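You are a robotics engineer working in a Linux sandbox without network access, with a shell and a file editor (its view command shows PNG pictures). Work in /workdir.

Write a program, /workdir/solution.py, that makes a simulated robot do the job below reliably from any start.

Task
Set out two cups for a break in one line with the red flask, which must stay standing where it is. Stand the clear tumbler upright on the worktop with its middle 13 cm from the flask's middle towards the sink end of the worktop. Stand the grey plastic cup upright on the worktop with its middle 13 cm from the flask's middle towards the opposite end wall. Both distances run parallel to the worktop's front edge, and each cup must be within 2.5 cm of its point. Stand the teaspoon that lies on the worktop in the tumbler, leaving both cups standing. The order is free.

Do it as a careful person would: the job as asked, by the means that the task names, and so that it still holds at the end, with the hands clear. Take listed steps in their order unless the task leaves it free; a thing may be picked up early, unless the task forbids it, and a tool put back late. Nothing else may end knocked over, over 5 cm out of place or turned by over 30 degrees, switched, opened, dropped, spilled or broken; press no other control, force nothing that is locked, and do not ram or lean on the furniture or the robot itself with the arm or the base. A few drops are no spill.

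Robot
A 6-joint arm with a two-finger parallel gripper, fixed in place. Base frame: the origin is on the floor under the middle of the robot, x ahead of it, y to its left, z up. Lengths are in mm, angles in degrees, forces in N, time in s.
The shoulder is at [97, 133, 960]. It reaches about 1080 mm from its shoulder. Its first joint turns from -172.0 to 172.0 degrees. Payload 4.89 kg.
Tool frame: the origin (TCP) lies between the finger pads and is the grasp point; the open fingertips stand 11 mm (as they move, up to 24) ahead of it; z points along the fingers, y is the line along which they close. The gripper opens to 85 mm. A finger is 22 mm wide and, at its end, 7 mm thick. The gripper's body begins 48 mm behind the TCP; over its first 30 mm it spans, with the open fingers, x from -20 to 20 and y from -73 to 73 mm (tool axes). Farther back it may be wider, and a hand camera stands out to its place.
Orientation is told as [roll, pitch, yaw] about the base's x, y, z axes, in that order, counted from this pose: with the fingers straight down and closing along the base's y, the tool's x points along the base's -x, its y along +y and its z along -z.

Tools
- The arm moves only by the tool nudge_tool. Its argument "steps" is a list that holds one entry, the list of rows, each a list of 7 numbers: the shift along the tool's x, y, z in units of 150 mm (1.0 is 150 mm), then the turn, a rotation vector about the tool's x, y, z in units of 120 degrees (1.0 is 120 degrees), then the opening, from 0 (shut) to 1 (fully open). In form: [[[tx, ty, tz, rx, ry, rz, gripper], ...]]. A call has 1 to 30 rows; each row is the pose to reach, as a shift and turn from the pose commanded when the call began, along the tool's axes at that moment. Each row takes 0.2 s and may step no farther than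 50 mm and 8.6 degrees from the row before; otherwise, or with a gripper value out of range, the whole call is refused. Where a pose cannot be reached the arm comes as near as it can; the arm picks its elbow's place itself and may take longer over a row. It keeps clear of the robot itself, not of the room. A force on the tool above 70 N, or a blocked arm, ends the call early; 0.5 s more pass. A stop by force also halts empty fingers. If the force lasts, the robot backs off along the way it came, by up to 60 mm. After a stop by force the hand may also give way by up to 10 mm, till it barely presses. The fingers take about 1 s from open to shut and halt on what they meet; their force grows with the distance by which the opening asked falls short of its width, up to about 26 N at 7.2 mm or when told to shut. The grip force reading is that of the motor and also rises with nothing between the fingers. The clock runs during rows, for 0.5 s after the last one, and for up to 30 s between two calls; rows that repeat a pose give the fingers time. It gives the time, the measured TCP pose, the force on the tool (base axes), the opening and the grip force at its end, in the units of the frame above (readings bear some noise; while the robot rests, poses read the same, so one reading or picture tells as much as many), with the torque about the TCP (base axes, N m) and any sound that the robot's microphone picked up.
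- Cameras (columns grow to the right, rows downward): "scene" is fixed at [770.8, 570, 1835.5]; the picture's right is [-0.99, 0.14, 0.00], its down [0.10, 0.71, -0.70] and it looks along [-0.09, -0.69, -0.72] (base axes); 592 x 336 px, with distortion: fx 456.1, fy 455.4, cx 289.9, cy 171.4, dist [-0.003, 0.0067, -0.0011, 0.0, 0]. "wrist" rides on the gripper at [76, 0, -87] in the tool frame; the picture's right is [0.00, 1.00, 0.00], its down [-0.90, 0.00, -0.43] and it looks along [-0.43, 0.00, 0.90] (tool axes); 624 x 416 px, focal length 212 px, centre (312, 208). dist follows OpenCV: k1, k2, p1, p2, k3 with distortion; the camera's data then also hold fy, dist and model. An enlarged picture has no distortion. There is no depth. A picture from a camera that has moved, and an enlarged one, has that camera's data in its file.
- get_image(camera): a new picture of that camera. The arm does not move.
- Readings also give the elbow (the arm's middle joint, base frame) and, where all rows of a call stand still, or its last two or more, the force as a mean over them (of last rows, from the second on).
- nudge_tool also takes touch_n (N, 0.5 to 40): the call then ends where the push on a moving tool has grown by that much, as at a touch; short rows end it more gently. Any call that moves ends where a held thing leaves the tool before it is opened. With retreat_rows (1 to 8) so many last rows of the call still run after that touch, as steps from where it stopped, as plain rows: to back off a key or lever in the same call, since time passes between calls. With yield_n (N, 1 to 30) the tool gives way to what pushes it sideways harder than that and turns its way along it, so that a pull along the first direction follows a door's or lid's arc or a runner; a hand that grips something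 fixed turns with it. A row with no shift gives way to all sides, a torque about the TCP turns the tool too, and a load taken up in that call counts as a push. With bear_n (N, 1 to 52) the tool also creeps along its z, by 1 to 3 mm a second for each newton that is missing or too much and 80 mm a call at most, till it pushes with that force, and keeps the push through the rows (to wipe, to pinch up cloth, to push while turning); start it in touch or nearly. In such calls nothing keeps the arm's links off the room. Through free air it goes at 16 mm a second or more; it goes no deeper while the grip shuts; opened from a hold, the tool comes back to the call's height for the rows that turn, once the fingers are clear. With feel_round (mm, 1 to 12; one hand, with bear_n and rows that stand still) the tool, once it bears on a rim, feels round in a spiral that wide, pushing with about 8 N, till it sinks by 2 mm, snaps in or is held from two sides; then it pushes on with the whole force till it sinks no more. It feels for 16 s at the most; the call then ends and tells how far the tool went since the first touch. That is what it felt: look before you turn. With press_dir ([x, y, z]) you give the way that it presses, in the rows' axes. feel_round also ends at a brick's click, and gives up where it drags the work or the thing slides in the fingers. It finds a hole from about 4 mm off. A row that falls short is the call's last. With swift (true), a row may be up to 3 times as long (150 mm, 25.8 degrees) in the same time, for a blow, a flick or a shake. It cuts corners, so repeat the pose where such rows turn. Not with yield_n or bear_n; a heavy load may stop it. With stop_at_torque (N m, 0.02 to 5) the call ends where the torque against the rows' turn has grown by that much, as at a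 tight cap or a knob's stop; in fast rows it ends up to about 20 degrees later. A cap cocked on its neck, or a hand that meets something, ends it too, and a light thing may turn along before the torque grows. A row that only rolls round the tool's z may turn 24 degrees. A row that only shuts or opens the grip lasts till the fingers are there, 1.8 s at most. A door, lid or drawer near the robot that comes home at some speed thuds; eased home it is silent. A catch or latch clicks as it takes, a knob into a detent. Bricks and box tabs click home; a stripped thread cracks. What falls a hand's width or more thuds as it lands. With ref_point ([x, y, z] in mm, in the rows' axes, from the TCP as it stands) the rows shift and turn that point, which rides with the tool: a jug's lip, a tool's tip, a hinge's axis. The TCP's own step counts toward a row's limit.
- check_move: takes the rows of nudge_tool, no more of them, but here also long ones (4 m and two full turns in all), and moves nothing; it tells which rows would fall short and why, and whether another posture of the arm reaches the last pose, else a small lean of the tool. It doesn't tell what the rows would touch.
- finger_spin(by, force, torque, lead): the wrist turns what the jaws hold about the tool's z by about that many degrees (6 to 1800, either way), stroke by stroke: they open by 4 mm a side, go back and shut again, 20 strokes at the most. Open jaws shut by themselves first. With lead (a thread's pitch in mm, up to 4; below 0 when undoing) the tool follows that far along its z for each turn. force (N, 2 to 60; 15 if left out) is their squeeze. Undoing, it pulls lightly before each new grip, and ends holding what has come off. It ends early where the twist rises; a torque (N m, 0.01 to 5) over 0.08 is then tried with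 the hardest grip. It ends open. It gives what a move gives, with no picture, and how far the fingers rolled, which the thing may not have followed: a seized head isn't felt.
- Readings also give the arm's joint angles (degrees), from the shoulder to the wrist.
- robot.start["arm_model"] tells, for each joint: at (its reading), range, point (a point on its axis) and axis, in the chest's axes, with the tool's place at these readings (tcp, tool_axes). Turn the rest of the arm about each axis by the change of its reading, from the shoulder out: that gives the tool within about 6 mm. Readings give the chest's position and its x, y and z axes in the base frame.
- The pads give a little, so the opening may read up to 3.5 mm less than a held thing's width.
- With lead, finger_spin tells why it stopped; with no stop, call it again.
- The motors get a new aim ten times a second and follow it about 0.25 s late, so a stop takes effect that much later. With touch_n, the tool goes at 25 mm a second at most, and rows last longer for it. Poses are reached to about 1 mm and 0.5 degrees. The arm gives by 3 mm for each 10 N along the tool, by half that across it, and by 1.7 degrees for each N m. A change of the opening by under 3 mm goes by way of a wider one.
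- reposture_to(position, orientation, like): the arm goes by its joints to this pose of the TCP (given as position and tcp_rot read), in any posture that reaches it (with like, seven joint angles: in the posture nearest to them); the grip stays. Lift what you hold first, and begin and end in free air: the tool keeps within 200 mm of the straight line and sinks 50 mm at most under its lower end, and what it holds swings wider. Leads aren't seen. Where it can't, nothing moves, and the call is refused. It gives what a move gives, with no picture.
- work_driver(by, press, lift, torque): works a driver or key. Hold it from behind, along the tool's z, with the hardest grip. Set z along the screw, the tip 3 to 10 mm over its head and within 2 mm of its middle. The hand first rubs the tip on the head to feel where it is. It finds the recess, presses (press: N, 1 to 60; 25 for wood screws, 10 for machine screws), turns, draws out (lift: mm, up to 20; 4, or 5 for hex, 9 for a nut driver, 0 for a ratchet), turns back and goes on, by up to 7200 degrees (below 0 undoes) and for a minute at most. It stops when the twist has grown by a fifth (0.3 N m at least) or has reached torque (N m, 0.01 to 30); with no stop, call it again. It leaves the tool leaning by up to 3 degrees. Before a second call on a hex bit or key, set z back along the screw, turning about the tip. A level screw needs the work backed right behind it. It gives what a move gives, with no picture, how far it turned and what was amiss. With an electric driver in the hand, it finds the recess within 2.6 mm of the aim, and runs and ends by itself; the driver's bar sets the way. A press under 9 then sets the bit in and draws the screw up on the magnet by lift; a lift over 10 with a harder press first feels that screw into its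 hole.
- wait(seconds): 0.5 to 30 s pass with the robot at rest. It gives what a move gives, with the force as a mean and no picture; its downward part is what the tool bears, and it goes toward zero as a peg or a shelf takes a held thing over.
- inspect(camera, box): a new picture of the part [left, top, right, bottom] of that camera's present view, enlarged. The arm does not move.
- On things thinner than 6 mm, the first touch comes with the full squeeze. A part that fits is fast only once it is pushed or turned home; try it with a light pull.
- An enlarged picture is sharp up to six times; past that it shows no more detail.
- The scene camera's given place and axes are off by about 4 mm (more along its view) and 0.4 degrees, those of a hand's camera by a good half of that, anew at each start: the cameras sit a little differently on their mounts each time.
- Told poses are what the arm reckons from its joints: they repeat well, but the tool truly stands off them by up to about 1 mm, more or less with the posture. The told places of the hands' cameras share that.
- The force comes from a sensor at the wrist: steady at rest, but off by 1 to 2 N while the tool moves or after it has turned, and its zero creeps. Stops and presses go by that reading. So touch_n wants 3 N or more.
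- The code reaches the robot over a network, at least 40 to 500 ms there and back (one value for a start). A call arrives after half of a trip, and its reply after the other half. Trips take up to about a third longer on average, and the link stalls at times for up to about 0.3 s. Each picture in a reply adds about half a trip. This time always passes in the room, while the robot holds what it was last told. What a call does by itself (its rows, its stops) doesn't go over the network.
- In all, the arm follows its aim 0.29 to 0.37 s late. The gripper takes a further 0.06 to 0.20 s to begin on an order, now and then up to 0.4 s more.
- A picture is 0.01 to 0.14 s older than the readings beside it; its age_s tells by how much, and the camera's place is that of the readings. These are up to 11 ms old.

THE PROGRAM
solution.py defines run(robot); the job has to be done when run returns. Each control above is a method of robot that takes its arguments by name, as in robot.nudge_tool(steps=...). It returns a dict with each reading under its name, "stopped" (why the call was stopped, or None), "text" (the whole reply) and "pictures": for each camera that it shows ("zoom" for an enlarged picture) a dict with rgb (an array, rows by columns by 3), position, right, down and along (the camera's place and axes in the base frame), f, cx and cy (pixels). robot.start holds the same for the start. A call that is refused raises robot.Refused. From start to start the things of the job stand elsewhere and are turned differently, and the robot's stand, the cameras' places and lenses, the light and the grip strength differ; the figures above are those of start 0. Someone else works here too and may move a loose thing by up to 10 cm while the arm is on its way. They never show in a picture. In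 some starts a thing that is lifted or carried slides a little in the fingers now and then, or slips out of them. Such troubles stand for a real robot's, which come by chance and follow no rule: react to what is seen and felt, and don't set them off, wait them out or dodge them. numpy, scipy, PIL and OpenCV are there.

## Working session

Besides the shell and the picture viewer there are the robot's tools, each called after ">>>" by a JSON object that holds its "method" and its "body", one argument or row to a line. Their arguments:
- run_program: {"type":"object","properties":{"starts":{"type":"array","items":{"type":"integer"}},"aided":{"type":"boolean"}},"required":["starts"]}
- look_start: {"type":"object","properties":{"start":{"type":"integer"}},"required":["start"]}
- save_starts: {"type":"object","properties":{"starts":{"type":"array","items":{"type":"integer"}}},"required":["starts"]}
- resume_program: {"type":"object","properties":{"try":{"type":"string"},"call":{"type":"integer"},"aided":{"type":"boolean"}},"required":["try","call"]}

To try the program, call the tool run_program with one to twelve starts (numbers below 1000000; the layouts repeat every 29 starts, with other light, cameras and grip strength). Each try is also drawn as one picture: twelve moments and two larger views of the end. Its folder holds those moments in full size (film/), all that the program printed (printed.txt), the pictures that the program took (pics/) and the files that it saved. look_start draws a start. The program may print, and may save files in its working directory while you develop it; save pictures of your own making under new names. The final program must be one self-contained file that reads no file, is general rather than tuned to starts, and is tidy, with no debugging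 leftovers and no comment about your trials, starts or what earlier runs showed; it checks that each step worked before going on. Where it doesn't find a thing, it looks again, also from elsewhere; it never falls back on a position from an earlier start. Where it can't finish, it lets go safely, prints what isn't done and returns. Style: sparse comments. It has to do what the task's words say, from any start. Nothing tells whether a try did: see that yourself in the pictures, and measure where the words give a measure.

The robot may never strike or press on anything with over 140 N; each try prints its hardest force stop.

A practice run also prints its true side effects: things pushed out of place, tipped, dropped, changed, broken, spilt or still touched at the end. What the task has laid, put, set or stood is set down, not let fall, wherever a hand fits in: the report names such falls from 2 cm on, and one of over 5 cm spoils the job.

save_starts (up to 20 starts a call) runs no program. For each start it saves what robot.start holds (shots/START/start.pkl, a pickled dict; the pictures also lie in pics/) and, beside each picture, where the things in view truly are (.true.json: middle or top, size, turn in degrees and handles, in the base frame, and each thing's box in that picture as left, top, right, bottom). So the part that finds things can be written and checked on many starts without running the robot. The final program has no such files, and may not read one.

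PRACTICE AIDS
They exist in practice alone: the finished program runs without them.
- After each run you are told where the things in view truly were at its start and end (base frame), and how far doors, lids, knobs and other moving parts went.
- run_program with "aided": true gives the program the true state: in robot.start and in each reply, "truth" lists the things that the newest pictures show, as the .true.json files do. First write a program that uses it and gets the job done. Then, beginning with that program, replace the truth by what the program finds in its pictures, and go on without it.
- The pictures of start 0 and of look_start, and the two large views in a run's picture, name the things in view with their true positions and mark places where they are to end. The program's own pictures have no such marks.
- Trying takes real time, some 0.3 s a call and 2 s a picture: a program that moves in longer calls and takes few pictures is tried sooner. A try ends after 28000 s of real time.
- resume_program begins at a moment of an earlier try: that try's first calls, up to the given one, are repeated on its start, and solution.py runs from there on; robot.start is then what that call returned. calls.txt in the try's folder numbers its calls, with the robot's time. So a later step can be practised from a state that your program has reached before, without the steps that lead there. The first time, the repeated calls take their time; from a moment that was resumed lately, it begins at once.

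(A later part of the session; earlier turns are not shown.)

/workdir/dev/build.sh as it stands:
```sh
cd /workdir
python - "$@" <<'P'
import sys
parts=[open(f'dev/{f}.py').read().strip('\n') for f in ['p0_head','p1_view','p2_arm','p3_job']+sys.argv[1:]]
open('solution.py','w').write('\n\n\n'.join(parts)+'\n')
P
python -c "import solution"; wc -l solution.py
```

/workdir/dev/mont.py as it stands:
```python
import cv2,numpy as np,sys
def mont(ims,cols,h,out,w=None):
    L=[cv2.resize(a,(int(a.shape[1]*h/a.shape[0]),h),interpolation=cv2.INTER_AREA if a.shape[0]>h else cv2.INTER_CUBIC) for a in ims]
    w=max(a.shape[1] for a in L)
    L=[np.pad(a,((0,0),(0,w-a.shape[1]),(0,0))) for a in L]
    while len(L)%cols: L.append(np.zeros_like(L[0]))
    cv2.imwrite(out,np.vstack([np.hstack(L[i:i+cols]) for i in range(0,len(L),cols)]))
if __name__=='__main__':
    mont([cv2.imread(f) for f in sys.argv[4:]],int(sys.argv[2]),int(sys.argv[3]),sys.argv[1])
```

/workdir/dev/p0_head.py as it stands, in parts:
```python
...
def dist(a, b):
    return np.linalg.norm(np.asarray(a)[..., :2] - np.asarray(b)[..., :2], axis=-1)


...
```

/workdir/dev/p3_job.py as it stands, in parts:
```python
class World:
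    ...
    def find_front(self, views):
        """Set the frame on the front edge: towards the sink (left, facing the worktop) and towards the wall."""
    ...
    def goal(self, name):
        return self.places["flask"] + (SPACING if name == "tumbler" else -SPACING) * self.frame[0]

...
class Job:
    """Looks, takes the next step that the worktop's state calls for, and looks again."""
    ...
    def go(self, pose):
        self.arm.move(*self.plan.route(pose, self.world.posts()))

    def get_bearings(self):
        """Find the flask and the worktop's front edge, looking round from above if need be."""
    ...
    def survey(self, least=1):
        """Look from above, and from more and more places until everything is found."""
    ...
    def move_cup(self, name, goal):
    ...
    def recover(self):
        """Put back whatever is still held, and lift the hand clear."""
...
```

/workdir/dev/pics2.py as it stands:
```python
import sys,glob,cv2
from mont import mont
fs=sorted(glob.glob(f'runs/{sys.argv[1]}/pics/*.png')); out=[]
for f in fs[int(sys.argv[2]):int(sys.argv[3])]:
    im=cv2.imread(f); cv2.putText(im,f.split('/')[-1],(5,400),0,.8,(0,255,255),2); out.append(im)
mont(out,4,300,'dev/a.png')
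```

View /workdir/runs/019_start131/film.png

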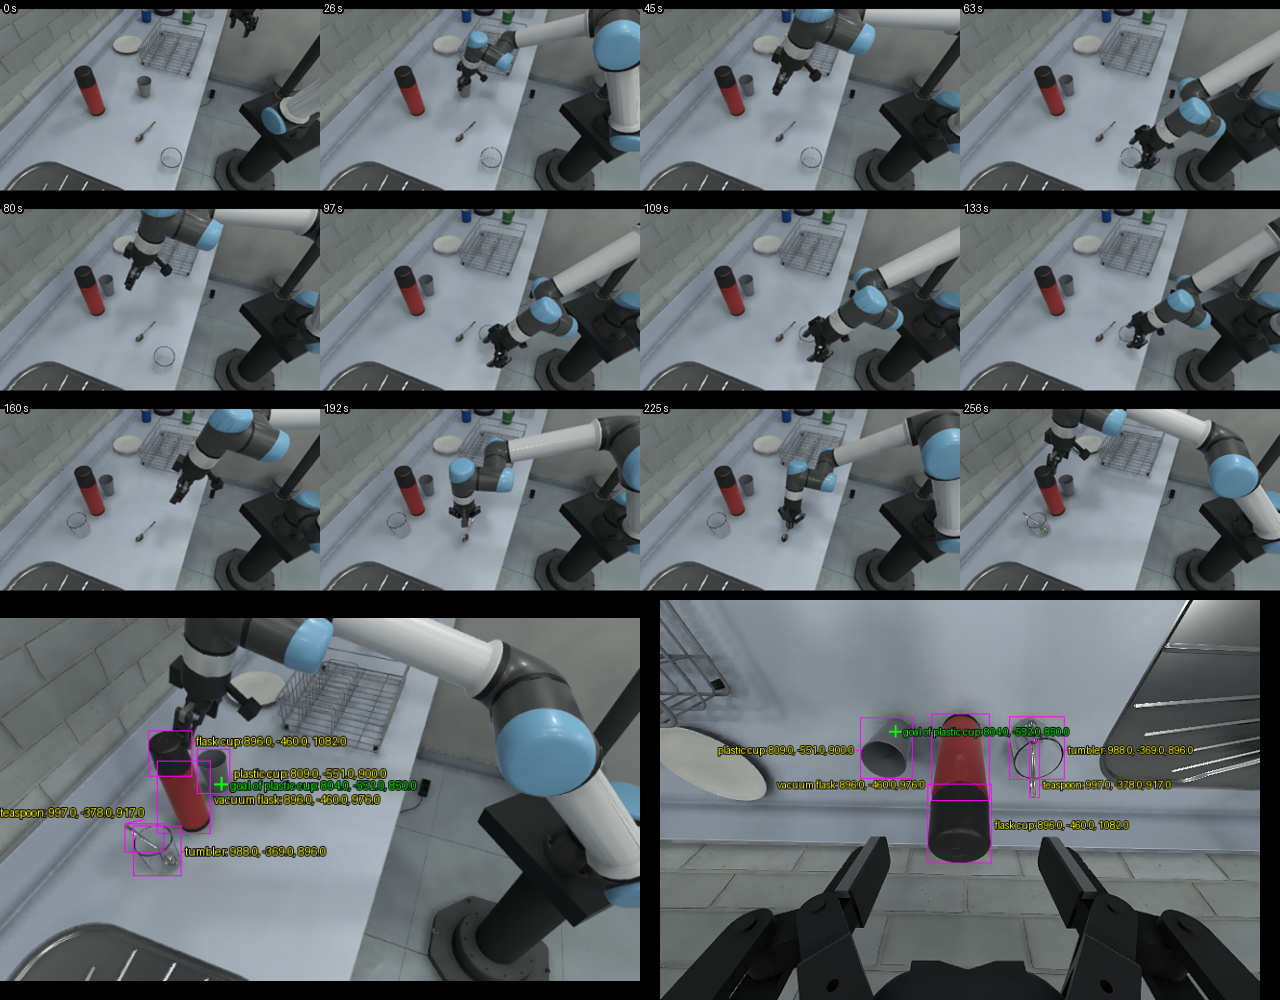

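View /workdir/runs/019_start136/film.png

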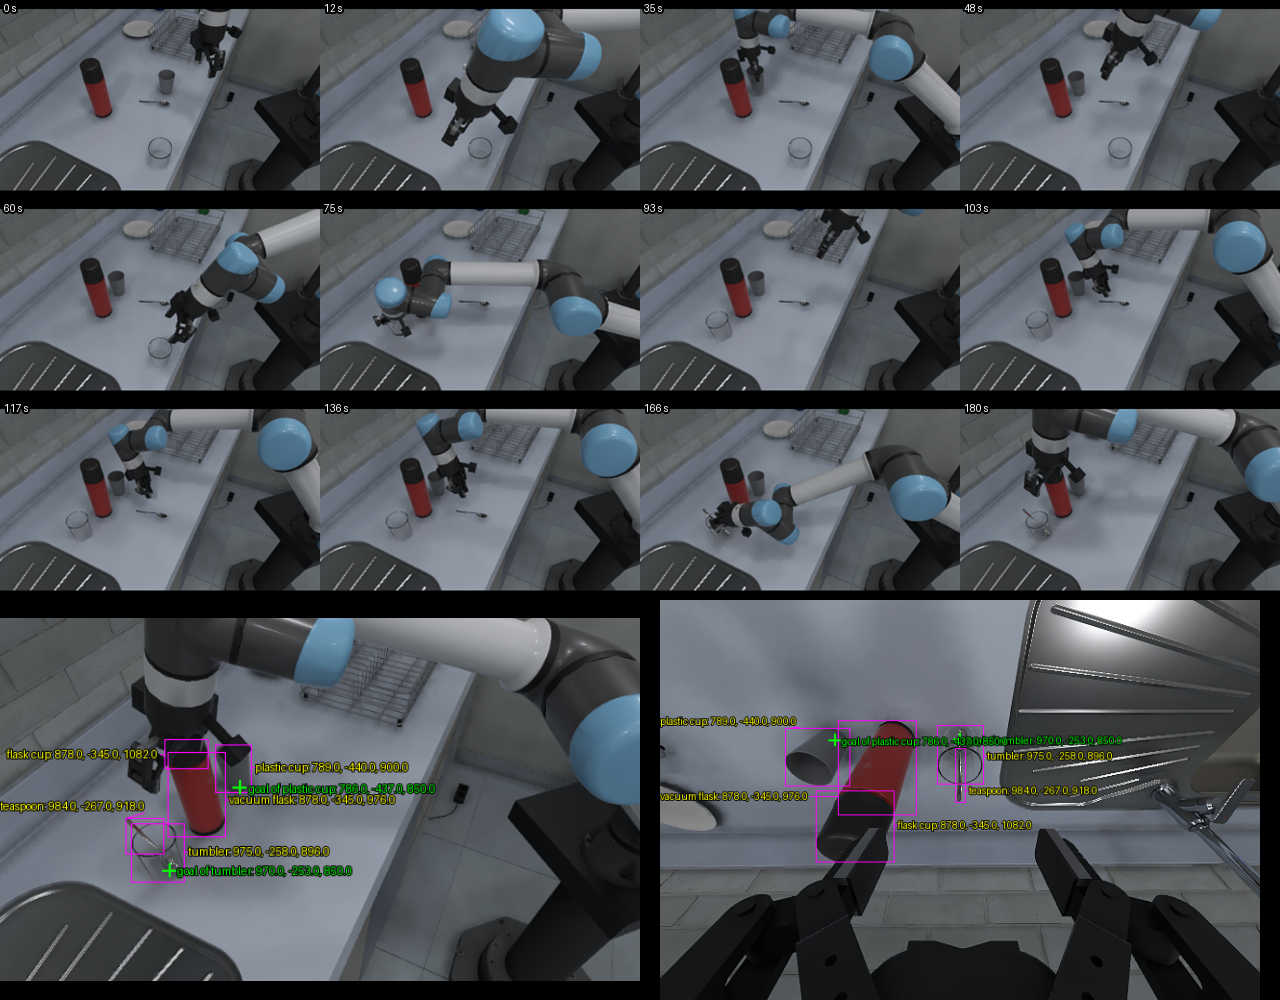

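>>> {"method": "run_program", "body": {
  "starts": [142,143,144,145,146]
}}

```text
start 142: the program ran to its end; ended at 299 s after 112 calls; force stops 0; side effects: beaker tipped; picture: runs/020_start142/film.png
truly, at the start (base frame, mm): tumbler middle [699.0, -175.0, 896.0], turned 127.0 degrees; right worktop top [437.0, -748.0, 850.0], turned -135.0 degrees; plastic cup middle [515.0, -431.0, 900.0], turned -68.0 degrees; teaspoon middle [638.0, -345.0, 857.0], turned 103.0 degrees; vacuum flask middle [866.0, -352.0, 976.0], turned -135.0 degrees; flask cup middle [866.0, -352.0, 1082.0], turned -135.0 degrees
truly, at the end (base frame, mm): tumbler middle [960.0, -263.0, 896.0], turned 89.0 degrees; right worktop top [437.0, -748.0, 850.0], turned -135.0 degrees; plastic cup middle [781.0, -382.0, 883.0], turned -10.0 degrees; teaspoon middle [970.0, -270.0, 917.0], turned 142.0 degrees; glass top [960.0, -263.0, 862.0], turned 89.0 degrees; vacuum flask middle [866.0, -352.0, 976.0], turned -135.0 degrees; flask cup middle [866.0, -352.0, 1082.0], turned -135.0 degrees; dish rack middle [330.0, -717.0, 913.0], turned -135.0 degrees
Setback: the held thing slipped out of the fingers
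Setback: the held thing slipped out of the fingers
Not done: the cup was not found standing

start 143: the program ran to its end; ended at 202 s after 72 calls; force stops 0; side effects: none; picture: runs/020_start143/film.png
truly, at the start (base frame, mm): tumbler middle [759.0, -132.0, 896.0], turned -11.0 degrees; right worktop top [402.0, -783.0, 850.0], turned -135.0 degrees; plastic cup middle [588.0, -421.0, 900.0], turned 152.0 degrees; teaspoon middle [639.0, -241.0, 857.0], turned -24.0 degrees; vacuum flask middle [802.0, -470.0, 976.0], turned -135.0 degrees; flask cup middle [802.0, -470.0, 1082.0], turned -135.0 degrees
truly, at the end (base frame, mm): tumbler middle [896.0, -381.0, 896.0], turned -64.0 degrees; right worktop top [402.0, -783.0, 850.0], turned -135.0 degrees; plastic cup middle [715.0, -564.0, 900.0], turned -154.0 degrees; teaspoon middle [895.0, -393.0, 917.0], turned 92.0 degrees; glass top [896.0, -381.0, 862.0], turned -64.0 degrees; vacuum flask middle [802.0, -470.0, 976.0], turned -135.0 degrees; flask cup middle [802.0, -470.0, 1082.0], turned -135.0 degrees
Setback: the held thing slipped out of the fingers
Both cups are set out, with the teaspoon in the tumbler.

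start 144: the program ran to its end; ended at 240 s after 85 calls; force stops 0; side effects: none; picture: runs/020_start144/film.png
truly, at the start (base frame, mm): tumbler middle [690.0, -174.0, 896.0], turned 71.0 degrees; right worktop top [437.0, -677.0, 850.0], turned -135.0 degrees; plastic cup middle [529.0, -492.0, 900.0], turned 119.0 degrees; teaspoon middle [642.0, -314.0, 857.0], turned -10.0 degrees; vacuum flask middle [956.0, -334.0, 976.0], turned -135.0 degrees; dish rack middle [257.0, -719.0, 913.0], turned -135.0 degrees
truly, at the end (base frame, mm): tumbler middle [1053.0, -244.0, 896.0], turned 59.0 degrees; plastic cup middle [869.0, -427.0, 900.0], turned 171.0 degrees; teaspoon middle [1062.0, -253.0, 917.0], turned 136.0 degrees; vacuum flask middle [956.0, -334.0, 976.0], turned -135.0 degrees; flask cup middle [956.0, -334.0, 1082.0], turned -135.0 degrees
Setback: the fingers did not close on the tumbler
Both cups are set out, with the teaspoon in the tumbler.

start 145: the program ran to its end; ended at 286 s after 108 calls; force stops 0; side effects: none; picture: runs/020_start145/film.png
truly, at the start (base frame, mm): tumbler middle [871.0, -48.0, 896.0], turned -137.0 degrees; right worktop top [472.0, -713.0, 850.0], turned -135.0 degrees; plastic cup middle [643.0, -313.0, 900.0], turned -8.0 degrees; teaspoon middle [806.0, -230.0, 857.0], turned -6.0 degrees; vacuum flask middle [784.0, -418.0, 976.0], turned -135.0 degrees; dish rack middle [386.0, -661.0, 913.0], turned -135.0 degrees
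truly, at the end (base frame, mm): tumbler middle [879.0, -329.0, 896.0], turned -123.0 degrees; right worktop top [472.0, -713.0, 850.0], turned -135.0 degrees; plastic cup middle [694.0, -512.0, 900.0], turned -57.0 degrees; teaspoon middle [888.0, -339.0, 917.0], turned 141.0 degrees; glass top [879.0, -329.0, 862.0], turned -123.0 degrees; vacuum flask middle [784.0, -418.0, 976.0], turned -135.0 degrees; flask cup middle [784.0, -418.0, 1082.0], turned -135.0 degrees
Setback: the held thing slipped out of the fingers
Setback: the held thing slipped out of the fingers
Setback: the held thing slipped out of the fingers
Both cups are set out, with the teaspoon in the tumbler.

start 146: the program ran to its end; ended at 183 s after 73 calls; force stops 0; side effects: none; picture: runs/020_start146/film.png
truly, at the start (base frame, mm): tumbler middle [688.0, -156.0, 896.0], turned 62.0 degrees; right worktop top [508.0, -748.0, 850.0], turned -135.0 degrees; plastic cup middle [493.0, -490.0, 900.0], turned 179.0 degrees; teaspoon middle [568.0, -329.0, 857.0], turned 96.0 degrees; glass top [688.0, -156.0, 862.0], turned 62.0 degrees; vacuum flask middle [951.0, -358.0, 976.0], turned -135.0 degrees; dish rack middle [339.0, -735.0, 913.0], turned -135.0 degrees
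truly, at the end (base frame, mm): tumbler middle [1049.0, -271.0, 896.0], turned 35.0 degrees; right worktop top [508.0, -748.0, 850.0], turned -135.0 degrees; plastic cup middle [864.0, -452.0, 900.0], turned -129.0 degrees; teaspoon middle [1060.0, -278.0, 918.0], turned 144.0 degrees; vacuum flask middle [951.0, -358.0, 976.0], turned -135.0 degrees; flask cup middle [951.0, -358.0, 1082.0], turned -135.0 degrees
Setback: the spoon is not where it was seen
Both cups are set out, with the teaspoon in the tumbler.
```

View /workdir/runs/020_start142/film.png

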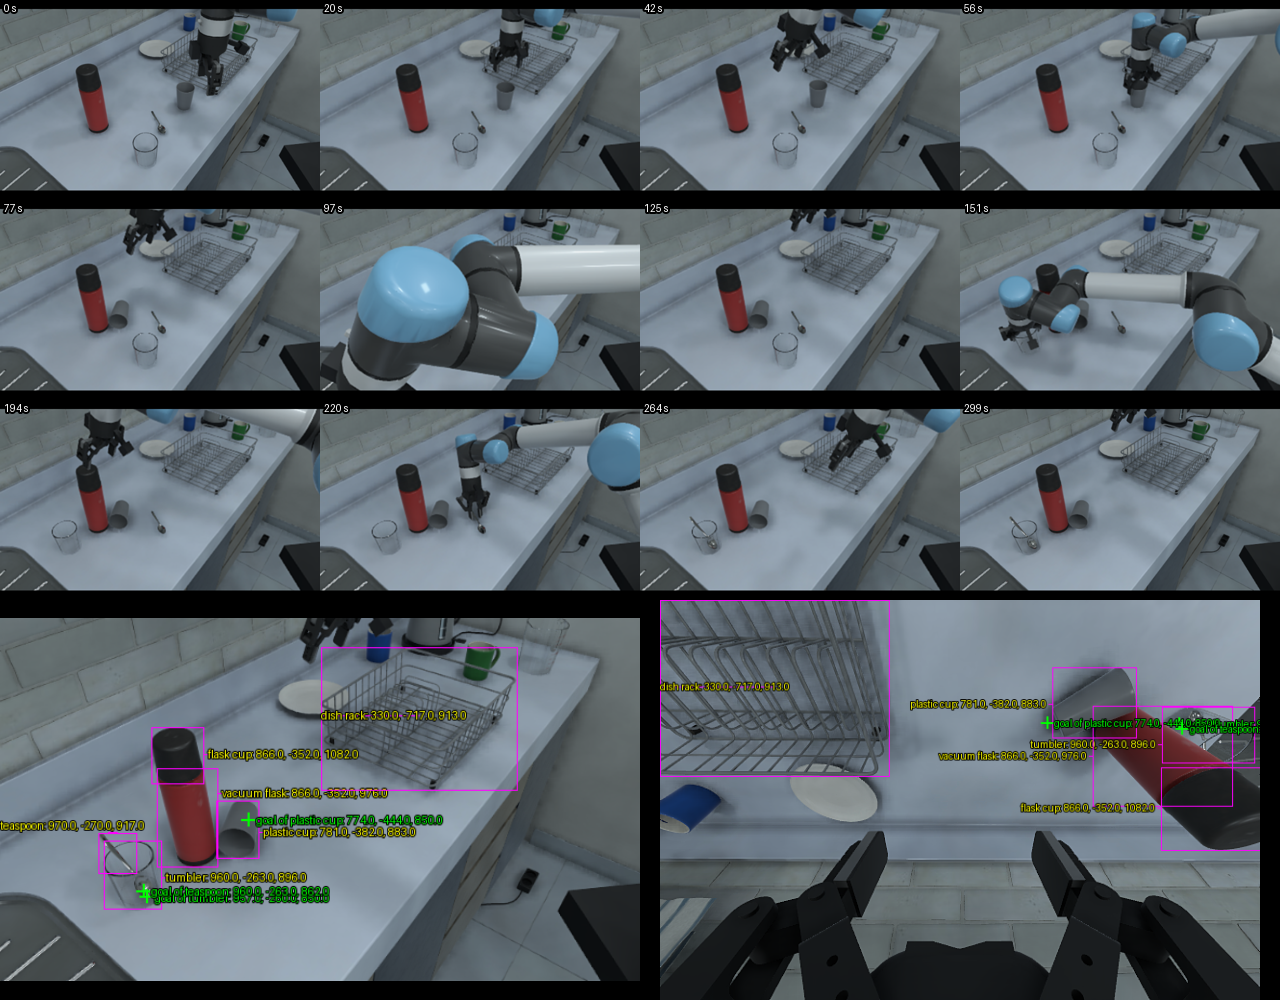

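```bash
cd /workdir && ls runs/020_start142 runs/020_start142/film; cat runs/020_start142/calls.txt | head -70 | tr '\n' ';'; python dev/pics2.py 020_start142 2 18
```

```text
runs/020_start142:
calls.txt
film
film.png
pics
printed.txt
solution.py

runs/020_start142/film:
00_0s.png
01_20s.png
02_42s.png
03_56s.png
04_77s.png
05_97s.png
06_125s.png
07_151s.png
08_194s.png
09_220s.png
10_264s.png
11_299s.png
1 3.0 s nudge_tool;2 3.0 s get_image;3 3.2 s get_image;4 6.6 s nudge_tool;5 6.7 s get_image;6 12.1 s nudge_tool;7 12.2 s get_image;8 20.3 s nudge_tool;9 20.4 s get_image;10 22.7 s nudge_tool;11 22.7 s get_image;12 24.4 s nudge_tool;13 27.7 s nudge_tool;14 29.6 s nudge_tool;15 31.6 s nudge_tool;16 34.4 s nudge_tool;17 36.1 s nudge_tool;18 39.0 s nudge_tool;19 42.2 s nudge_tool;20 42.3 s get_image;21 48.6 s nudge_tool;22 48.6 s get_image;23 50.9 s nudge_tool;24 51.0 s get_image;25 52.6 s nudge_tool;26 56.0 s nudge_tool;27 57.9 s nudge_tool;28 59.8 s nudge_tool;29 64.0 s nudge_tool;30 65.7 s nudge_tool;31 68.6 s nudge_tool;32 71.8 s nudge_tool;33 71.9 s get_image;34 76.8 s nudge_tool;35 76.9 s get_image;36 83.0 s nudge_tool;37 83.1 s get_image;38 89.8 s nudge_tool;39 89.9 s get_image;40 97.2 s nudge_tool;41 97.3 s get_image;42 105.2 s nudge_tool;43 105.3 s get_image;44 112.5 s nudge_tool;45 112.6 s get_image;46 117.9 s nudge_tool;47 118.0 s get_image;48 124.7 s nudge_tool;49 124.7 s get_image;50 131.0 s nudge_tool;51 131.1 s get_image;52 133.3 s nudge_tool;53 133.4 s get_image;54 135.3 s nudge_tool;55 138.6 s nudge_tool;56 140.3 s nudge_tool;57 142.2 s nudge_tool;58 146.6 s nudge_tool;59 148.5 s nudge_tool;60 151.3 s nudge_tool;61 152.8 s nudge_tool;62 154.9 s nudge_tool;63 159.0 s nudge_tool;64 159.0 s get_image;65 164.9 s nudge_tool;66 165.0 s get_image;67 171.6 s nudge_tool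;68 171.7 s get_image;69 179.1 s nudge_tool;70 179.2 s get_image;
```

```bash
cd /workdir && cat dev/logger.py dev/faults.py; cat > solution.py <<'E'
def run(robot):
    s=robot.start
    print(s['text'])
    for i in range(3):
        r=robot.get_image(camera='scene')
        print([t for t in r['truth'] if 'plastic' in str(t)] if isinstance(r['truth'],list) else r['truth'])
        robot.get_image(camera='wrist')
        robot.wait(seconds=1)
E
```

```text
import pickle,io,contextlib,traceback,sys,time
np.set_printoptions(precision=1,suppress=True,linewidth=250)
_N={'tumbler':'tumbler','plastic cup':'cup','vacuum flask':'flask','teaspoon':'spoon'}
class _L: log=[]; raw={}; job=None; notes=[]
def _who():
    f=sys._getframe(2); o=[]
    while f:
        if isinstance(f.f_locals.get('self'),Job): o.append(f.f_code.co_name)
        f=f.f_back
    return '<'.join(o[:-1])
def _take(r,tag):
    for t in r.get('truth',[]):
        if t['name'] in _N: _L.raw[_N[t['name']]]=t
    j=_L.job
    _L.log.append(dict(tag=tag,pictures=r['pictures'],truth=r.get('truth',[]),raw=dict(_L.raw),pose=j and j.arm.pose,width=j.arm.width if j else 85,places=j and dict(j.world.places),mount=j and j.world.mount_error,frame=j and (j.world.frame,j.world.origin)))
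    print('LOOK',len(_L.log)-1,tag,{_N[t['name']]:[int(x) for x in t['centre']+[t['yaw'],t['tilt']]] for t in r.get('truth',[]) if t['name'] in _N})
class _Spy:
    def __init__(s,r): s.r=r; s.start=r.start; s.Refused=r.Refused; s.n=0; _take(r.start,'start')
    def __getattr__(s,k):
        def f(**a):
            r=getattr(s.r,k)(**a); s.n+=1
            if k=='nudge_tool':
                print('   ',s.n,_who(),r['clock'],len(a['steps'][0]),a.get('touch_n') or '',r['position'],r['tcp_rot'],'F',r['ft_force'],'w',r['width'],r['gripper_force'],(r['stopped'] or '')[:60],r.get('heard') or '',r['moment'] if r['stopped'] else '')
                if r.get('heard'): _L.notes.append('HEARD:'+str(r['heard']))
                if r['stopped'] and a.get('touch_n') and _who()=='move_cup': _L.notes.append('RIM')
            else: _take(r,_who())
            return r
        return f
def _wrap(cls,name,after):
    g=getattr(cls,name)
    def f(self,*a,**k):
        r=g(self,*a,**k); after(self,a,r); return r
    setattr(cls,name,f)
def _err(w): return {n:(p.round().astype(int).tolist(),round(float(dist(p,_L.raw[n]['centre'])),1) if n in _L.raw else '') for n,p in w.places.items()}
def _step(s,a,r):
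    n=r and (r.func.__name__[:4]+':'+r.args[0]+('' if dist(r.args[1],s.world.goal(r.args[0]))<1 else '(park)') if isinstance(r,partial) else r.__name__)
    print('STEP',n,_err(s.world),'rack',s.world.rack is not None and s.world.frame@(s.world.rack-s.world.origin)+[210,-160],bearing(s.world.frame[0]),s.world.depth(s.world.places['flask']) if 'flask' in s.world.places else ''); _L.notes.append(str(n))
_wrap(Job,'__init__',lambda s,a,r:setattr(_L,'job',s))
_wrap(Job,'next_step',_step)
_wrap(Job,'survey',lambda s,a,r:_L.notes.append(f'[{len(r)}]'))
_wrap(World,'weigh',lambda s,a,r:print('WEIGH',r,{n:[round(float(x[0]),2) for x in sorted(v[-1],key=lambda f:-f[0])[:3]] for n,v in a[0].items()}))
_wrap(World,'glance',lambda s,a,r:print('GLANCE',a[0],_err(s)))
_wrap(View,'fit_held_spoon',lambda s,a,r:print('HELD',a[1],round(float(r[0]),2),r[1]))
_wrap(View,'fit_standing_spoon',lambda s,a,r:print('STANDING',round(float(r[0]),2),r[1]))
_wrap(Job,'approach',lambda s,a,r:print('APPROACHED',r))
_run=run
def run(robot):
    _L.log=[]; _L.raw={}; _L.job=None; _L.notes=[]
    f=io.StringIO(); t=time.process_time()
    with contextlib.redirect_stdout(f):
        try: _run(_Spy(robot))
        except Exception: print('CRASH',traceback.format_exc().replace('\n',' | ')[-400:])
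    open('trace.txt','w').write(f.getvalue()); pickle.dump(_L.log,open('log.pkl','wb'))
    print(' '.join(_L.notes),f'cpu {time.process_time()-t:.0f}')
    for l in f.getvalue().split('\n'):
        if l.startswith(('Stopping','Not done','CRASH')): print(l[:420])
    import collections
    for l,n in collections.Counter(l[9:90] for l in f.getvalue().split('\n') if l.startswith('Setback')).items(): print(n,'x',l)
_F={}
_n,_g,_l,_a=Job.next_step,World.goal,View.lacks,Job.approach
def _once(k):
    r=k not in _F; _F[k]=1; return r
def _next(s):
    if _once('a'): return partial(s.move_cup,'cup',s.world.goal('tumbler')-25*s.world.frame[1])
    if _once('b'): return partial(s.move_cup,'tumbler',s.world.goal('cup')-25*s.world.frame[1])
    if s.world.spoon_leans is not None: _F['stood']=1
    return _n(s)
def _goal(s,n): return _g(s,n)-(45*s.frame[1] if n=='tumbler' and 'stood' not in _F else 0)
def _appr(s,n,*a):
    r=_a(s,n,*a)
    if n!='spoon' and _once('rim'+n): r[0][:2]+=(8 if n=='cup' else -5)*axes_of(r[0])[:2,1]
    return r
_i=Job.__init__
def _init(s,r): _F.clear(); _i(s,r)
Job.next_step,World.goal,Job.approach,Job.__init__=_next,_goal,_appr,_init
View.lacks=lambda s,*a:_once('lacks') or _l(s,*a)
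```

>>> {"method": "resume_program", "body": {
  "try": "020_start142",
  "call": 29,
  "aided": true
}}

```text
start 142: the program ran to its end; ended at 69 s after 9 calls; force stops 0; side effects: beaker is still touched; picture: runs/021_start142/film.png
truly, at the start (base frame, mm): tumbler middle [699.0, -175.0, 896.0], turned 127.0 degrees; right worktop top [437.0, -748.0, 850.0], turned -135.0 degrees; plastic cup middle [515.0, -431.0, 900.0], turned -68.0 degrees; teaspoon middle [638.0, -345.0, 857.0], turned 103.0 degrees; vacuum flask middle [866.0, -352.0, 976.0], turned -135.0 degrees; flask cup middle [866.0, -352.0, 1082.0], turned -135.0 degrees
truly, at the end (base frame, mm): tumbler middle [699.0, -175.0, 896.0], turned 127.0 degrees; right worktop top [437.0, -748.0, 850.0], turned -135.0 degrees; plastic cup middle [774.0, -419.0, 906.0], turned -19.0 degrees; teaspoon middle [638.0, -345.0, 857.0], turned 103.0 degrees; vacuum flask middle [866.0, -352.0, 976.0], turned -135.0 degrees; flask cup middle [866.0, -352.0, 1082.0], turned -135.0 degrees
clock: 64.0
position: [778.3, -447.0, 967.0]
tcp_rot: [-0.2, 0.0, -1.2]
ft_force: [0.6, 1.4, -2.6]
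moment: [-0.19, 0.12, -0.1]
width: 59.1
gripper_force: 0.1
joint angles: [-41.0, 53.8, 0.0, 36.6, 90.5, 90.1, -39.8]
elbow: [322.9, -220.0, 1210.9]
joints allow a turn about the tool's z of: [210.0, -130.0]
chest position: [0.1, 0.1, 959.9]
chest axes: [[1.0, 0.0, 0.0], [0.0, 1.0, 0.0], [0.0, 0.0, 1.0]]
[{'name': 'plastic cup', 'centre': [774.0, -419.0, 906.0], 'size': [74.0, 72.0, 100.0], 'yaw': -19.0, 'tilt': 34, 'foot_top_z': [841.0, 972.0]}]
[{'name': 'plastic cup', 'centre': [774.0, -419.0, 906.0], 'size': [74.0, 72.0, 100.0], 'yaw': -19.0, 'tilt': 34, 'foot_top_z': [841.0, 972.0]}]
[{'name': 'plastic cup', 'centre': [774.0, -419.0, 906.0], 'size': [74.0, 72.0, 100.0], 'yaw': -19.0, 'tilt': 34, 'foot_top_z': [841.0, 972.0]}]
```

```bash
cd /workdir; wc -l solution.py; cp solution.py dev/probe1.py; bash dev/build.sh; cmp solution.py dev/old/solution_v3.py && echo restored; ls runs/021_start142/pics; python - <<'E'
import cv2,glob,numpy as np
fs=sorted(glob.glob('runs/021_start142/pics/*.png'))
s=cv2.imread([f for f in fs if 'scene' in f][-1]); w=cv2.imread([f for f in fs if 'wrist' in f][-1])
s=cv2.resize(s[90:250,130:310],None,fx=3.9,fy=3.9,interpolation=cv2.INTER_CUBIC); w=cv2.resize(w,None,fx=1.5,fy=1.5)
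cv2.imwrite('dev/a.png',np.hstack([s[:624],w[:624]]))
E
```

```text
8 solution.py
1148 solution.py
restored
040_scene.json
040_scene.png
041_wrist.json
041_wrist.png
043_scene.json
043_scene.png
044_wrist.json
044_wrist.png
046_scene.json
046_scene.png
047_wrist.json
047_wrist.png
```

View /workdir/dev/a.png

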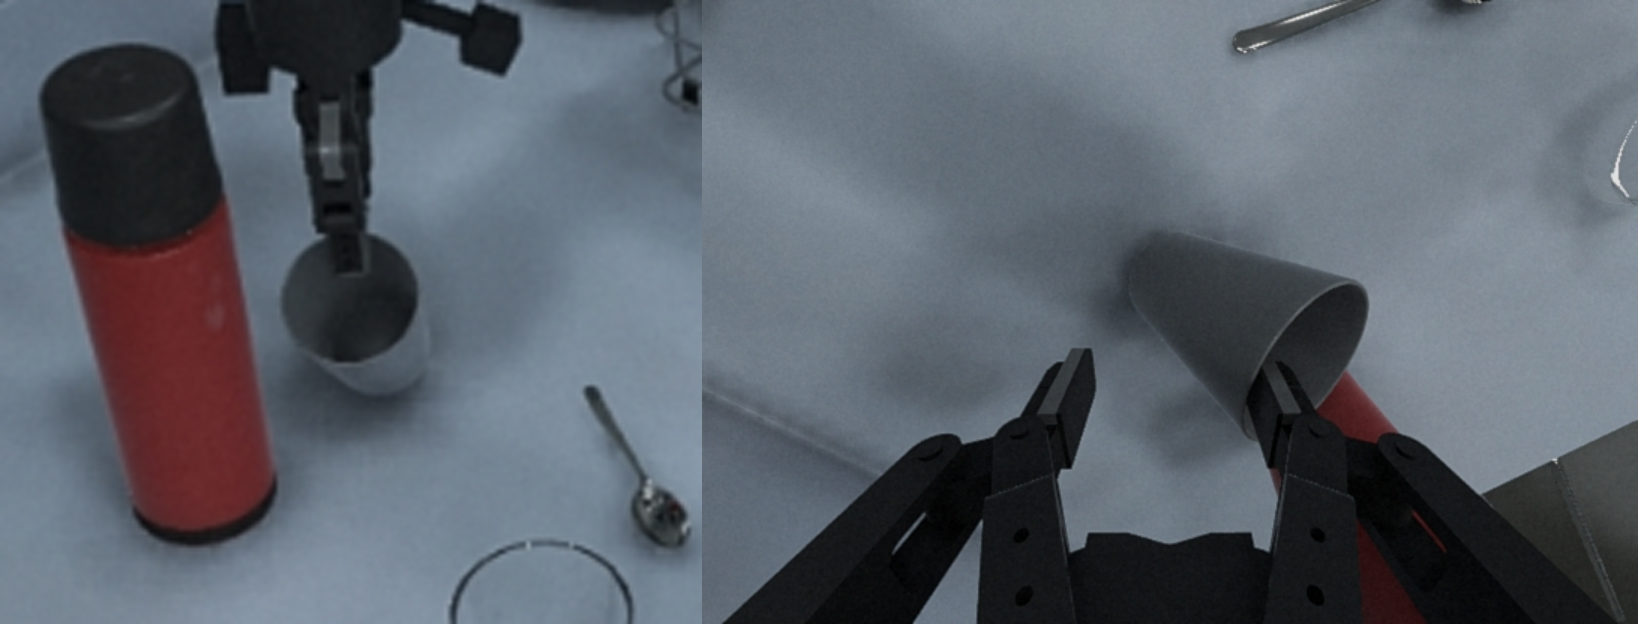

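```bash
cd /workdir && ls runs | cut -d_ -f1 | uniq -c | tr '\n' ' '; echo; for f in runs/*/trace.txt; do d=$(dirname $f); c=$(grep -m1 '^CARRY' $d/solution.py); grep -B1 -A5 "slipped out" $f | awk -v d="$d $c" '/move_cup/ && !/LOOK/ && !p {print d; print substr($0,1,190); p=1; next} p && /LOOK/ {match($0,/\{.*\}/); print "      ", substr($0,RSTART,170); p=0} /^--/ {p=0}'; done | head -120
```

```text
      1 002       3 003      12 004       1 005       3 006      12 007       8 008      12 009      12 010       4 011      10 012       1 013       1 014      12 015       1 016       1 017      12 018      12 019       5 020       1 021 
runs/006_start7 CARRY = 32.0
    14 carry<set_down<move_cup 31.8 24  [587.3, -389.7, 967.5] [0.2, 0.3, -11.1] F [-0.5, -0.3, -1.5] w 59.1 0.0 stopped in row 17: the held thing left the tool; the command  [0.03, -0.06, 0
       {'tumbler': [757, -127, 896, 127, 0], 'cup': [535, -371, 900, 128, 0], 'spoon': [647, -286, 857, 175, 0], 'flask': [828, -303, 976, -135, 0]}
runs/007_start43 CARRY = 32.0
    36 move_cup 80.3 6  [819.4, -182.2, 962.3] [-0.1, -20.0, -23.2] F [-0.4, -0.4, 3.7] w 65.2 1.2   
       {'tumbler': [823, -184, 896, 100, 0], 'cup': [728, -596, 900, -31, 0], 'spoon': [602, -233, 857, 99, 0], 'flask': [816, -502, 976, -135, 0]}
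runs/007_start44 CARRY = 32.0
    13 move_cup 31.1 6  [637.2, -461.6, 966.5] [0.3, -15.0, -48.9] F [-0.3, 0.2, -0.8] w 57.1 0.1 stopped in row 6: the held thing left the tool; the commande  [-0.05, 0.0, 0.0]
       {'tumbler': [698, -51, 896, 59, 0], 'cup': [644, -459, 900, -77, 0], 'spoon': [723, -243, 857, 28, 0], 'flask': [896, -460, 976, -135, 0]}
runs/008_start44 CARRY = 32.0
    13 carry<set_down<move_cup 33.6 11  [755.7, -524.0, 965.2] [0.2, -14.5, -25.1] F [-0.7, 3.3, -1.4] w 59.2 0.0 stopped in row 9: the held thing left the tool; the commande  [-0.51, -0.17,
       {'tumbler': [698, -51, 896, 59, 0], 'cup': [679, -480, 900, -31, 0], 'spoon': [723, -243, 857, 28, 0], 'flask': [896, -460, 976, -135, 0]}
runs/008_start7 CARRY = 32.0
    13 carry<set_down<move_cup 35.0 25  [694.1, -391.4, 970.2] [-0.3, -0.1, -2.6] F [0.0, -1.8, 1.6] w 59.1 0.0 stopped in row 23: the held thing left the tool; the command  [0.25, 0.02, 0.0
       {'tumbler': [757, -127, 896, 127, 0], 'cup': [589, -376, 900, 146, 0], 'spoon': [647, -286, 857, 175, 0], 'flask': [828, -303, 976, -135, 0]}
```

```bash
cd /workdir && cat > dev/landing.py <<'E'
_N={'tumbler':'tumbler','plastic cup':'cup','vacuum flask':'flask','teaspoon':'spoon'}
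CARRY=32.0
def _truth(robot,n):
    for cam in ('wrist','scene'):
        for t in robot.get_image(camera=cam)['truth']:
            if _N.get(t['name'])==n: return t
def run(robot):
    job=Job(robot); w,arm,plan=job.world,job.arm,job.plan
    w.find_front(job.get_bearings()+job.survey(least=1))
    def approach(name,choose,over):
        cost,grasp=choose()
        if np.isinf(cost): raise SystemError
        job.go(over(grasp)); return grasp,
    job.approach=approach
    ends=[w.goal('cup'),w.places['cup'].copy()]; out=''
    for i in range(14):
        try:
            t0=_truth(robot,'cup'); w.places['cup']=np.array(t0['centre'][:2])
            if t0['tilt']>5: out+=' LYING'; break
            job.move_cup('cup',max(ends,key=lambda e:dist(e,w.places['cup']))); out+=' ok'
        except Setback as e:
            t=_truth(robot,'cup'); f=robot.wait(seconds=0.5)
            out+=f" [{str(e)[9:22]} tilt{t['tilt']} off{dist(t['centre'],arm.pose):.0f} hand{arm.pose[4]:.0f} w{f['width']} Fz{f['ft_force'][2]}]"
            job.recover()
        except SystemError: break
    print(out)
E
bash dev/build.sh landing
```

```text
1176 solution.py
```

>>> {"method": "run_program", "body": {
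  "starts": [142,145,119,131,28,21,44,7],
  "aided": true
}}

```text
start 142: the program ran to its end; ended at 284 s after 138 calls; force stops 0; side effects: beaker tipped; picture: runs/022_start142/film.png
truly, at the start (base frame, mm): tumbler middle [699.0, -175.0, 896.0], turned 127.0 degrees; right worktop top [437.0, -748.0, 850.0], turned -135.0 degrees; plastic cup middle [515.0, -431.0, 900.0], turned -68.0 degrees; teaspoon middle [638.0, -345.0, 857.0], turned 103.0 degrees; vacuum flask middle [866.0, -352.0, 976.0], turned -135.0 degrees; flask cup middle [866.0, -352.0, 1082.0], turned -135.0 degrees
truly, at the end (base frame, mm): tumbler middle [699.0, -175.0, 896.0], turned 127.0 degrees; right worktop top [437.0, -748.0, 850.0], turned -135.0 degrees; plastic cup middle [780.0, -415.0, 883.0], turned -20.0 degrees; teaspoon middle [638.0, -345.0, 857.0], turned 103.0 degrees; glass top [699.0, -175.0, 862.0], turned 127.0 degrees; vacuum flask middle [866.0, -352.0, 976.0], turned -135.0 degrees; flask cup middle [866.0, -352.0, 1082.0], turned -135.0 degrees
 [thing slipped tilt8 off32 hand0 w59.6 Fz0.0] [thing slipped tilt13 off55 hand-0 w59.1 Fz-1.9] [thing slipped tilt0 off63 hand-0 w59.1 Fz0.6] ok [thing slipped tilt0 off57 hand-0 w59.1 Fz-2.4] ok ok ok ok ok [thing slipped tilt5 off50 hand-0 w59.1 Fz3.3] [thing slipped tilt47 off16 hand-0 w59.1 Fz-3.0] LYING

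start 145: the program ran to its end; ended at 383 s after 161 calls; force stops 0; side effects: none; picture: runs/022_start145/film.png
truly, at the start (base frame, mm): tumbler middle [871.0, -48.0, 896.0], turned -137.0 degrees; right worktop top [472.0, -713.0, 850.0], turned -135.0 degrees; plastic cup middle [643.0, -313.0, 900.0], turned -8.0 degrees; teaspoon middle [806.0, -230.0, 857.0], turned -6.0 degrees; vacuum flask middle [784.0, -418.0, 976.0], turned -135.0 degrees; dish rack middle [386.0, -661.0, 913.0], turned -135.0 degrees
truly, at the end (base frame, mm): tumbler middle [871.0, -48.0, 896.0], turned -137.0 degrees; right worktop top [472.0, -713.0, 850.0], turned -135.0 degrees; plastic cup middle [644.0, -313.0, 900.0], turned -98.0 degrees; teaspoon middle [806.0, -230.0, 857.0], turned -6.0 degrees; vacuum flask middle [784.0, -418.0, 976.0], turned -135.0 degrees; flask cup middle [784.0, -418.0, 1082.0], turned -135.0 degrees; dish rack middle [386.0, -661.0, 913.0], turned -135.0 degrees
 ok ok ok ok ok ok ok ok ok ok ok ok ok ok

start 119: the program ran to its end; ended at 348 s after 161 calls; force stops 0; side effects: none; picture: runs/022_start119/film.png
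truly, at the start (base frame, mm): tumbler middle [729.0, -230.0, 896.0], turned 66.0 degrees; right worktop top [402.0, -783.0, 850.0], turned -135.0 degrees; plastic cup middle [215.0, -520.0, 900.0], turned -122.0 degrees; teaspoon middle [613.0, -153.0, 857.0], turned 82.0 degrees; glass top [729.0, -230.0, 862.0], turned 66.0 degrees; vacuum flask middle [535.0, -430.0, 976.0], turned -135.0 degrees; flask cup middle [535.0, -430.0, 1082.0], turned -135.0 degrees
truly, at the end (base frame, mm): right worktop top [402.0, -783.0, 850.0], turned -135.0 degrees; plastic cup middle [215.0, -518.0, 900.0], turned -113.0 degrees; vacuum flask middle [535.0, -430.0, 976.0], turned -135.0 degrees; dish rack middle [219.0, -828.0, 913.0], turned -135.0 degrees; flask cup middle [535.0, -430.0, 1082.0], turned -135.0 degrees
 ok ok ok ok ok ok ok ok ok ok ok ok ok ok

start 131: the program ran to its end; ended at 341 s after 158 calls; force stops 0; side effects: none; picture: runs/022_start131/film.png
truly, at the start (base frame, mm): tumbler middle [698.0, -51.0, 896.0], turned 59.0 degrees; right worktop top [437.0, -748.0, 850.0], turned -135.0 degrees; plastic cup middle [638.0, -462.0, 900.0], turned -70.0 degrees; teaspoon middle [723.0, -243.0, 857.0], turned 28.0 degrees; glass top [698.0, -51.0, 862.0], turned 59.0 degrees; vacuum flask middle [896.0, -460.0, 976.0], turned -135.0 degrees; dish rack middle [331.0, -716.0, 913.0], turned -135.0 degrees
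truly, at the end (base frame, mm): tumbler middle [698.0, -51.0, 896.0], turned 59.0 degrees; right worktop top [437.0, -748.0, 850.0], turned -135.0 degrees; plastic cup middle [635.0, -458.0, 900.0], turned -131.0 degrees; teaspoon middle [723.0, -243.0, 857.0], turned 28.0 degrees; glass top [698.0, -51.0, 862.0], turned 59.0 degrees; vacuum flask middle [896.0, -460.0, 976.0], turned -135.0 degrees; flask cup middle [896.0, -460.0, 1082.0], turned -135.0 degrees; dish rack middle [331.0, -716.0, 913.0], turned -135.0 degrees
 ok ok ok ok ok ok ok ok ok ok ok ok ok ok

start 28: the program ran to its end; ended at 264 s after 125 calls; force stops 0; side effects: beaker tipped; picture: runs/022_start28/film.png
truly, at the start (base frame, mm): tumbler middle [690.0, -174.0, 896.0], turned 71.0 degrees; right worktop top [437.0, -677.0, 850.0], turned -135.0 degrees; plastic cup middle [529.0, -492.0, 900.0], turned 119.0 degrees; teaspoon middle [642.0, -314.0, 857.0], turned -10.0 degrees; glass top [690.0, -174.0, 862.0], turned 71.0 degrees; vacuum flask middle [956.0, -334.0, 976.0], turned -135.0 degrees; dish rack middle [257.0, -719.0, 913.0], turned -135.0 degrees
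truly, at the end (base frame, mm): tumbler middle [690.0, -174.0, 896.0], turned 71.0 degrees; right worktop top [437.0, -677.0, 850.0], turned -135.0 degrees; plastic cup middle [851.0, -465.0, 883.0], turned -107.0 degrees; teaspoon middle [642.0, -314.0, 857.0], turned -10.0 degrees; vacuum flask middle [956.0, -334.0, 976.0], turned -135.0 degrees; flask cup middle [956.0, -334.0, 1082.0], turned -135.0 degrees
 [thing slipped tilt16 off45 hand10 w59.2 Fz-0.3] [thing slipped tilt11 off12 hand0 w59.2 Fz-0.8] ok ok ok [thing slipped tilt3 off6 hand10 w59.2 Fz0.0] ok ok ok ok [thing slipped tilt85 off37 hand10 w59.2 Fz-0.9] LYING

start 21: the program ran to its end; ended at 358 s after 158 calls; force stops 0; side effects: none; picture: runs/022_start21/film.png
truly, at the start (base frame, mm): tumbler middle [672.0, -74.0, 896.0], turned 96.0 degrees; right worktop top [402.0, -783.0, 850.0], turned -135.0 degrees; plastic cup middle [533.0, -489.0, 900.0], turned 116.0 degrees; teaspoon middle [679.0, -307.0, 857.0], turned -31.0 degrees; vacuum flask middle [833.0, -486.0, 976.0], turned -135.0 degrees; dish rack middle [277.0, -770.0, 913.0], turned -135.0 degrees
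truly, at the end (base frame, mm): tumbler middle [672.0, -74.0, 896.0], turned 96.0 degrees; right worktop top [402.0, -783.0, 850.0], turned -135.0 degrees; plastic cup middle [742.0, -579.0, 900.0], turned -64.0 degrees; teaspoon middle [679.0, -307.0, 857.0], turned -31.0 degrees; vacuum flask middle [833.0, -486.0, 976.0], turned -135.0 degrees; flask cup middle [833.0, -486.0, 1082.0], turned -135.0 degrees
 [thing slipped tilt0 off71 hand5 w59.2 Fz1.0] ok [thing slipped tilt0 off98 hand5 w59.2 Fz0.6] ok [thing slipped tilt10 off49 hand5 w59.6 Fz-0.2] ok ok ok [thing slipped tilt0 off92 hand5 w59.2 Fz-0.7] ok ok ok ok ok

start 44: the program ran to its end; ended at 347 s after 158 calls; force stops 0; side effects: none; picture: runs/022_start44/film.png
truly, at the start (base frame, mm): tumbler middle [698.0, -51.0, 896.0], turned 59.0 degrees; right worktop top [437.0, -748.0, 850.0], turned -135.0 degrees; plastic cup middle [638.0, -462.0, 900.0], turned -70.0 degrees; teaspoon middle [723.0, -243.0, 857.0], turned 28.0 degrees; vacuum flask middle [896.0, -460.0, 976.0], turned -135.0 degrees; dish rack middle [331.0, -716.0, 913.0], turned -135.0 degrees
truly, at the end (base frame, mm): tumbler middle [698.0, -51.0, 896.0], turned 59.0 degrees; plastic cup middle [809.0, -552.0, 900.0], turned -14.0 degrees; teaspoon middle [723.0, -243.0, 857.0], turned 28.0 degrees; vacuum flask middle [896.0, -460.0, 976.0], turned -135.0 degrees; flask cup middle [896.0, -460.0, 1082.0], turned -135.0 degrees; side plate middle [572.0, -913.0, 860.0], turned -135.0 degrees
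 [thing slipped tilt0 off80 hand15 w59.2 Fz-0.2] [thing slipped tilt0 off3 hand-0 w59.2 Fz-0.3] ok ok ok ok ok ok ok ok ok ok ok ok

start 7: the program ran to its end; ended at 373 s after 156 calls; force stops 0; side effects: none; picture: runs/022_start7/film.png
truly, at the start (base frame, mm): tumbler middle [757.0, -127.0, 896.0], turned 127.0 degrees; right worktop top [402.0, -783.0, 850.0], turned -135.0 degrees; plastic cup middle [530.0, -230.0, 900.0], turned 120.0 degrees; teaspoon middle [647.0, -286.0, 857.0], turned 175.0 degrees; glass top [757.0, -127.0, 862.0], turned 127.0 degrees; vacuum flask middle [828.0, -303.0, 976.0], turned -135.0 degrees; flask cup middle [828.0, -303.0, 1082.0], turned -135.0 degrees
truly, at the end (base frame, mm): tumbler middle [757.0, -127.0, 896.0], turned 127.0 degrees; right worktop top [402.0, -783.0, 850.0], turned -135.0 degrees; plastic cup middle [528.0, -231.0, 900.0], turned 88.0 degrees; teaspoon middle [647.0, -286.0, 857.0], turned 175.0 degrees; glass top [757.0, -127.0, 862.0], turned 127.0 degrees; vacuum flask middle [828.0, -303.0, 976.0], turned -135.0 degrees; flask cup middle [828.0, -303.0, 1082.0], turned -135.0 degrees
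 ok ok ok [thing slipped tilt1 off62 hand-0 w59.7 Fz1.9] ok ok ok ok ok ok ok ok ok ok
```

```bash
cd /workdir && sed -i 's/^CARRY=.*/CARRY=41.0/; s/range(14)/range(26)/' dev/landing.py && bash dev/build.sh landing
```

```text
1176 solution.py
```

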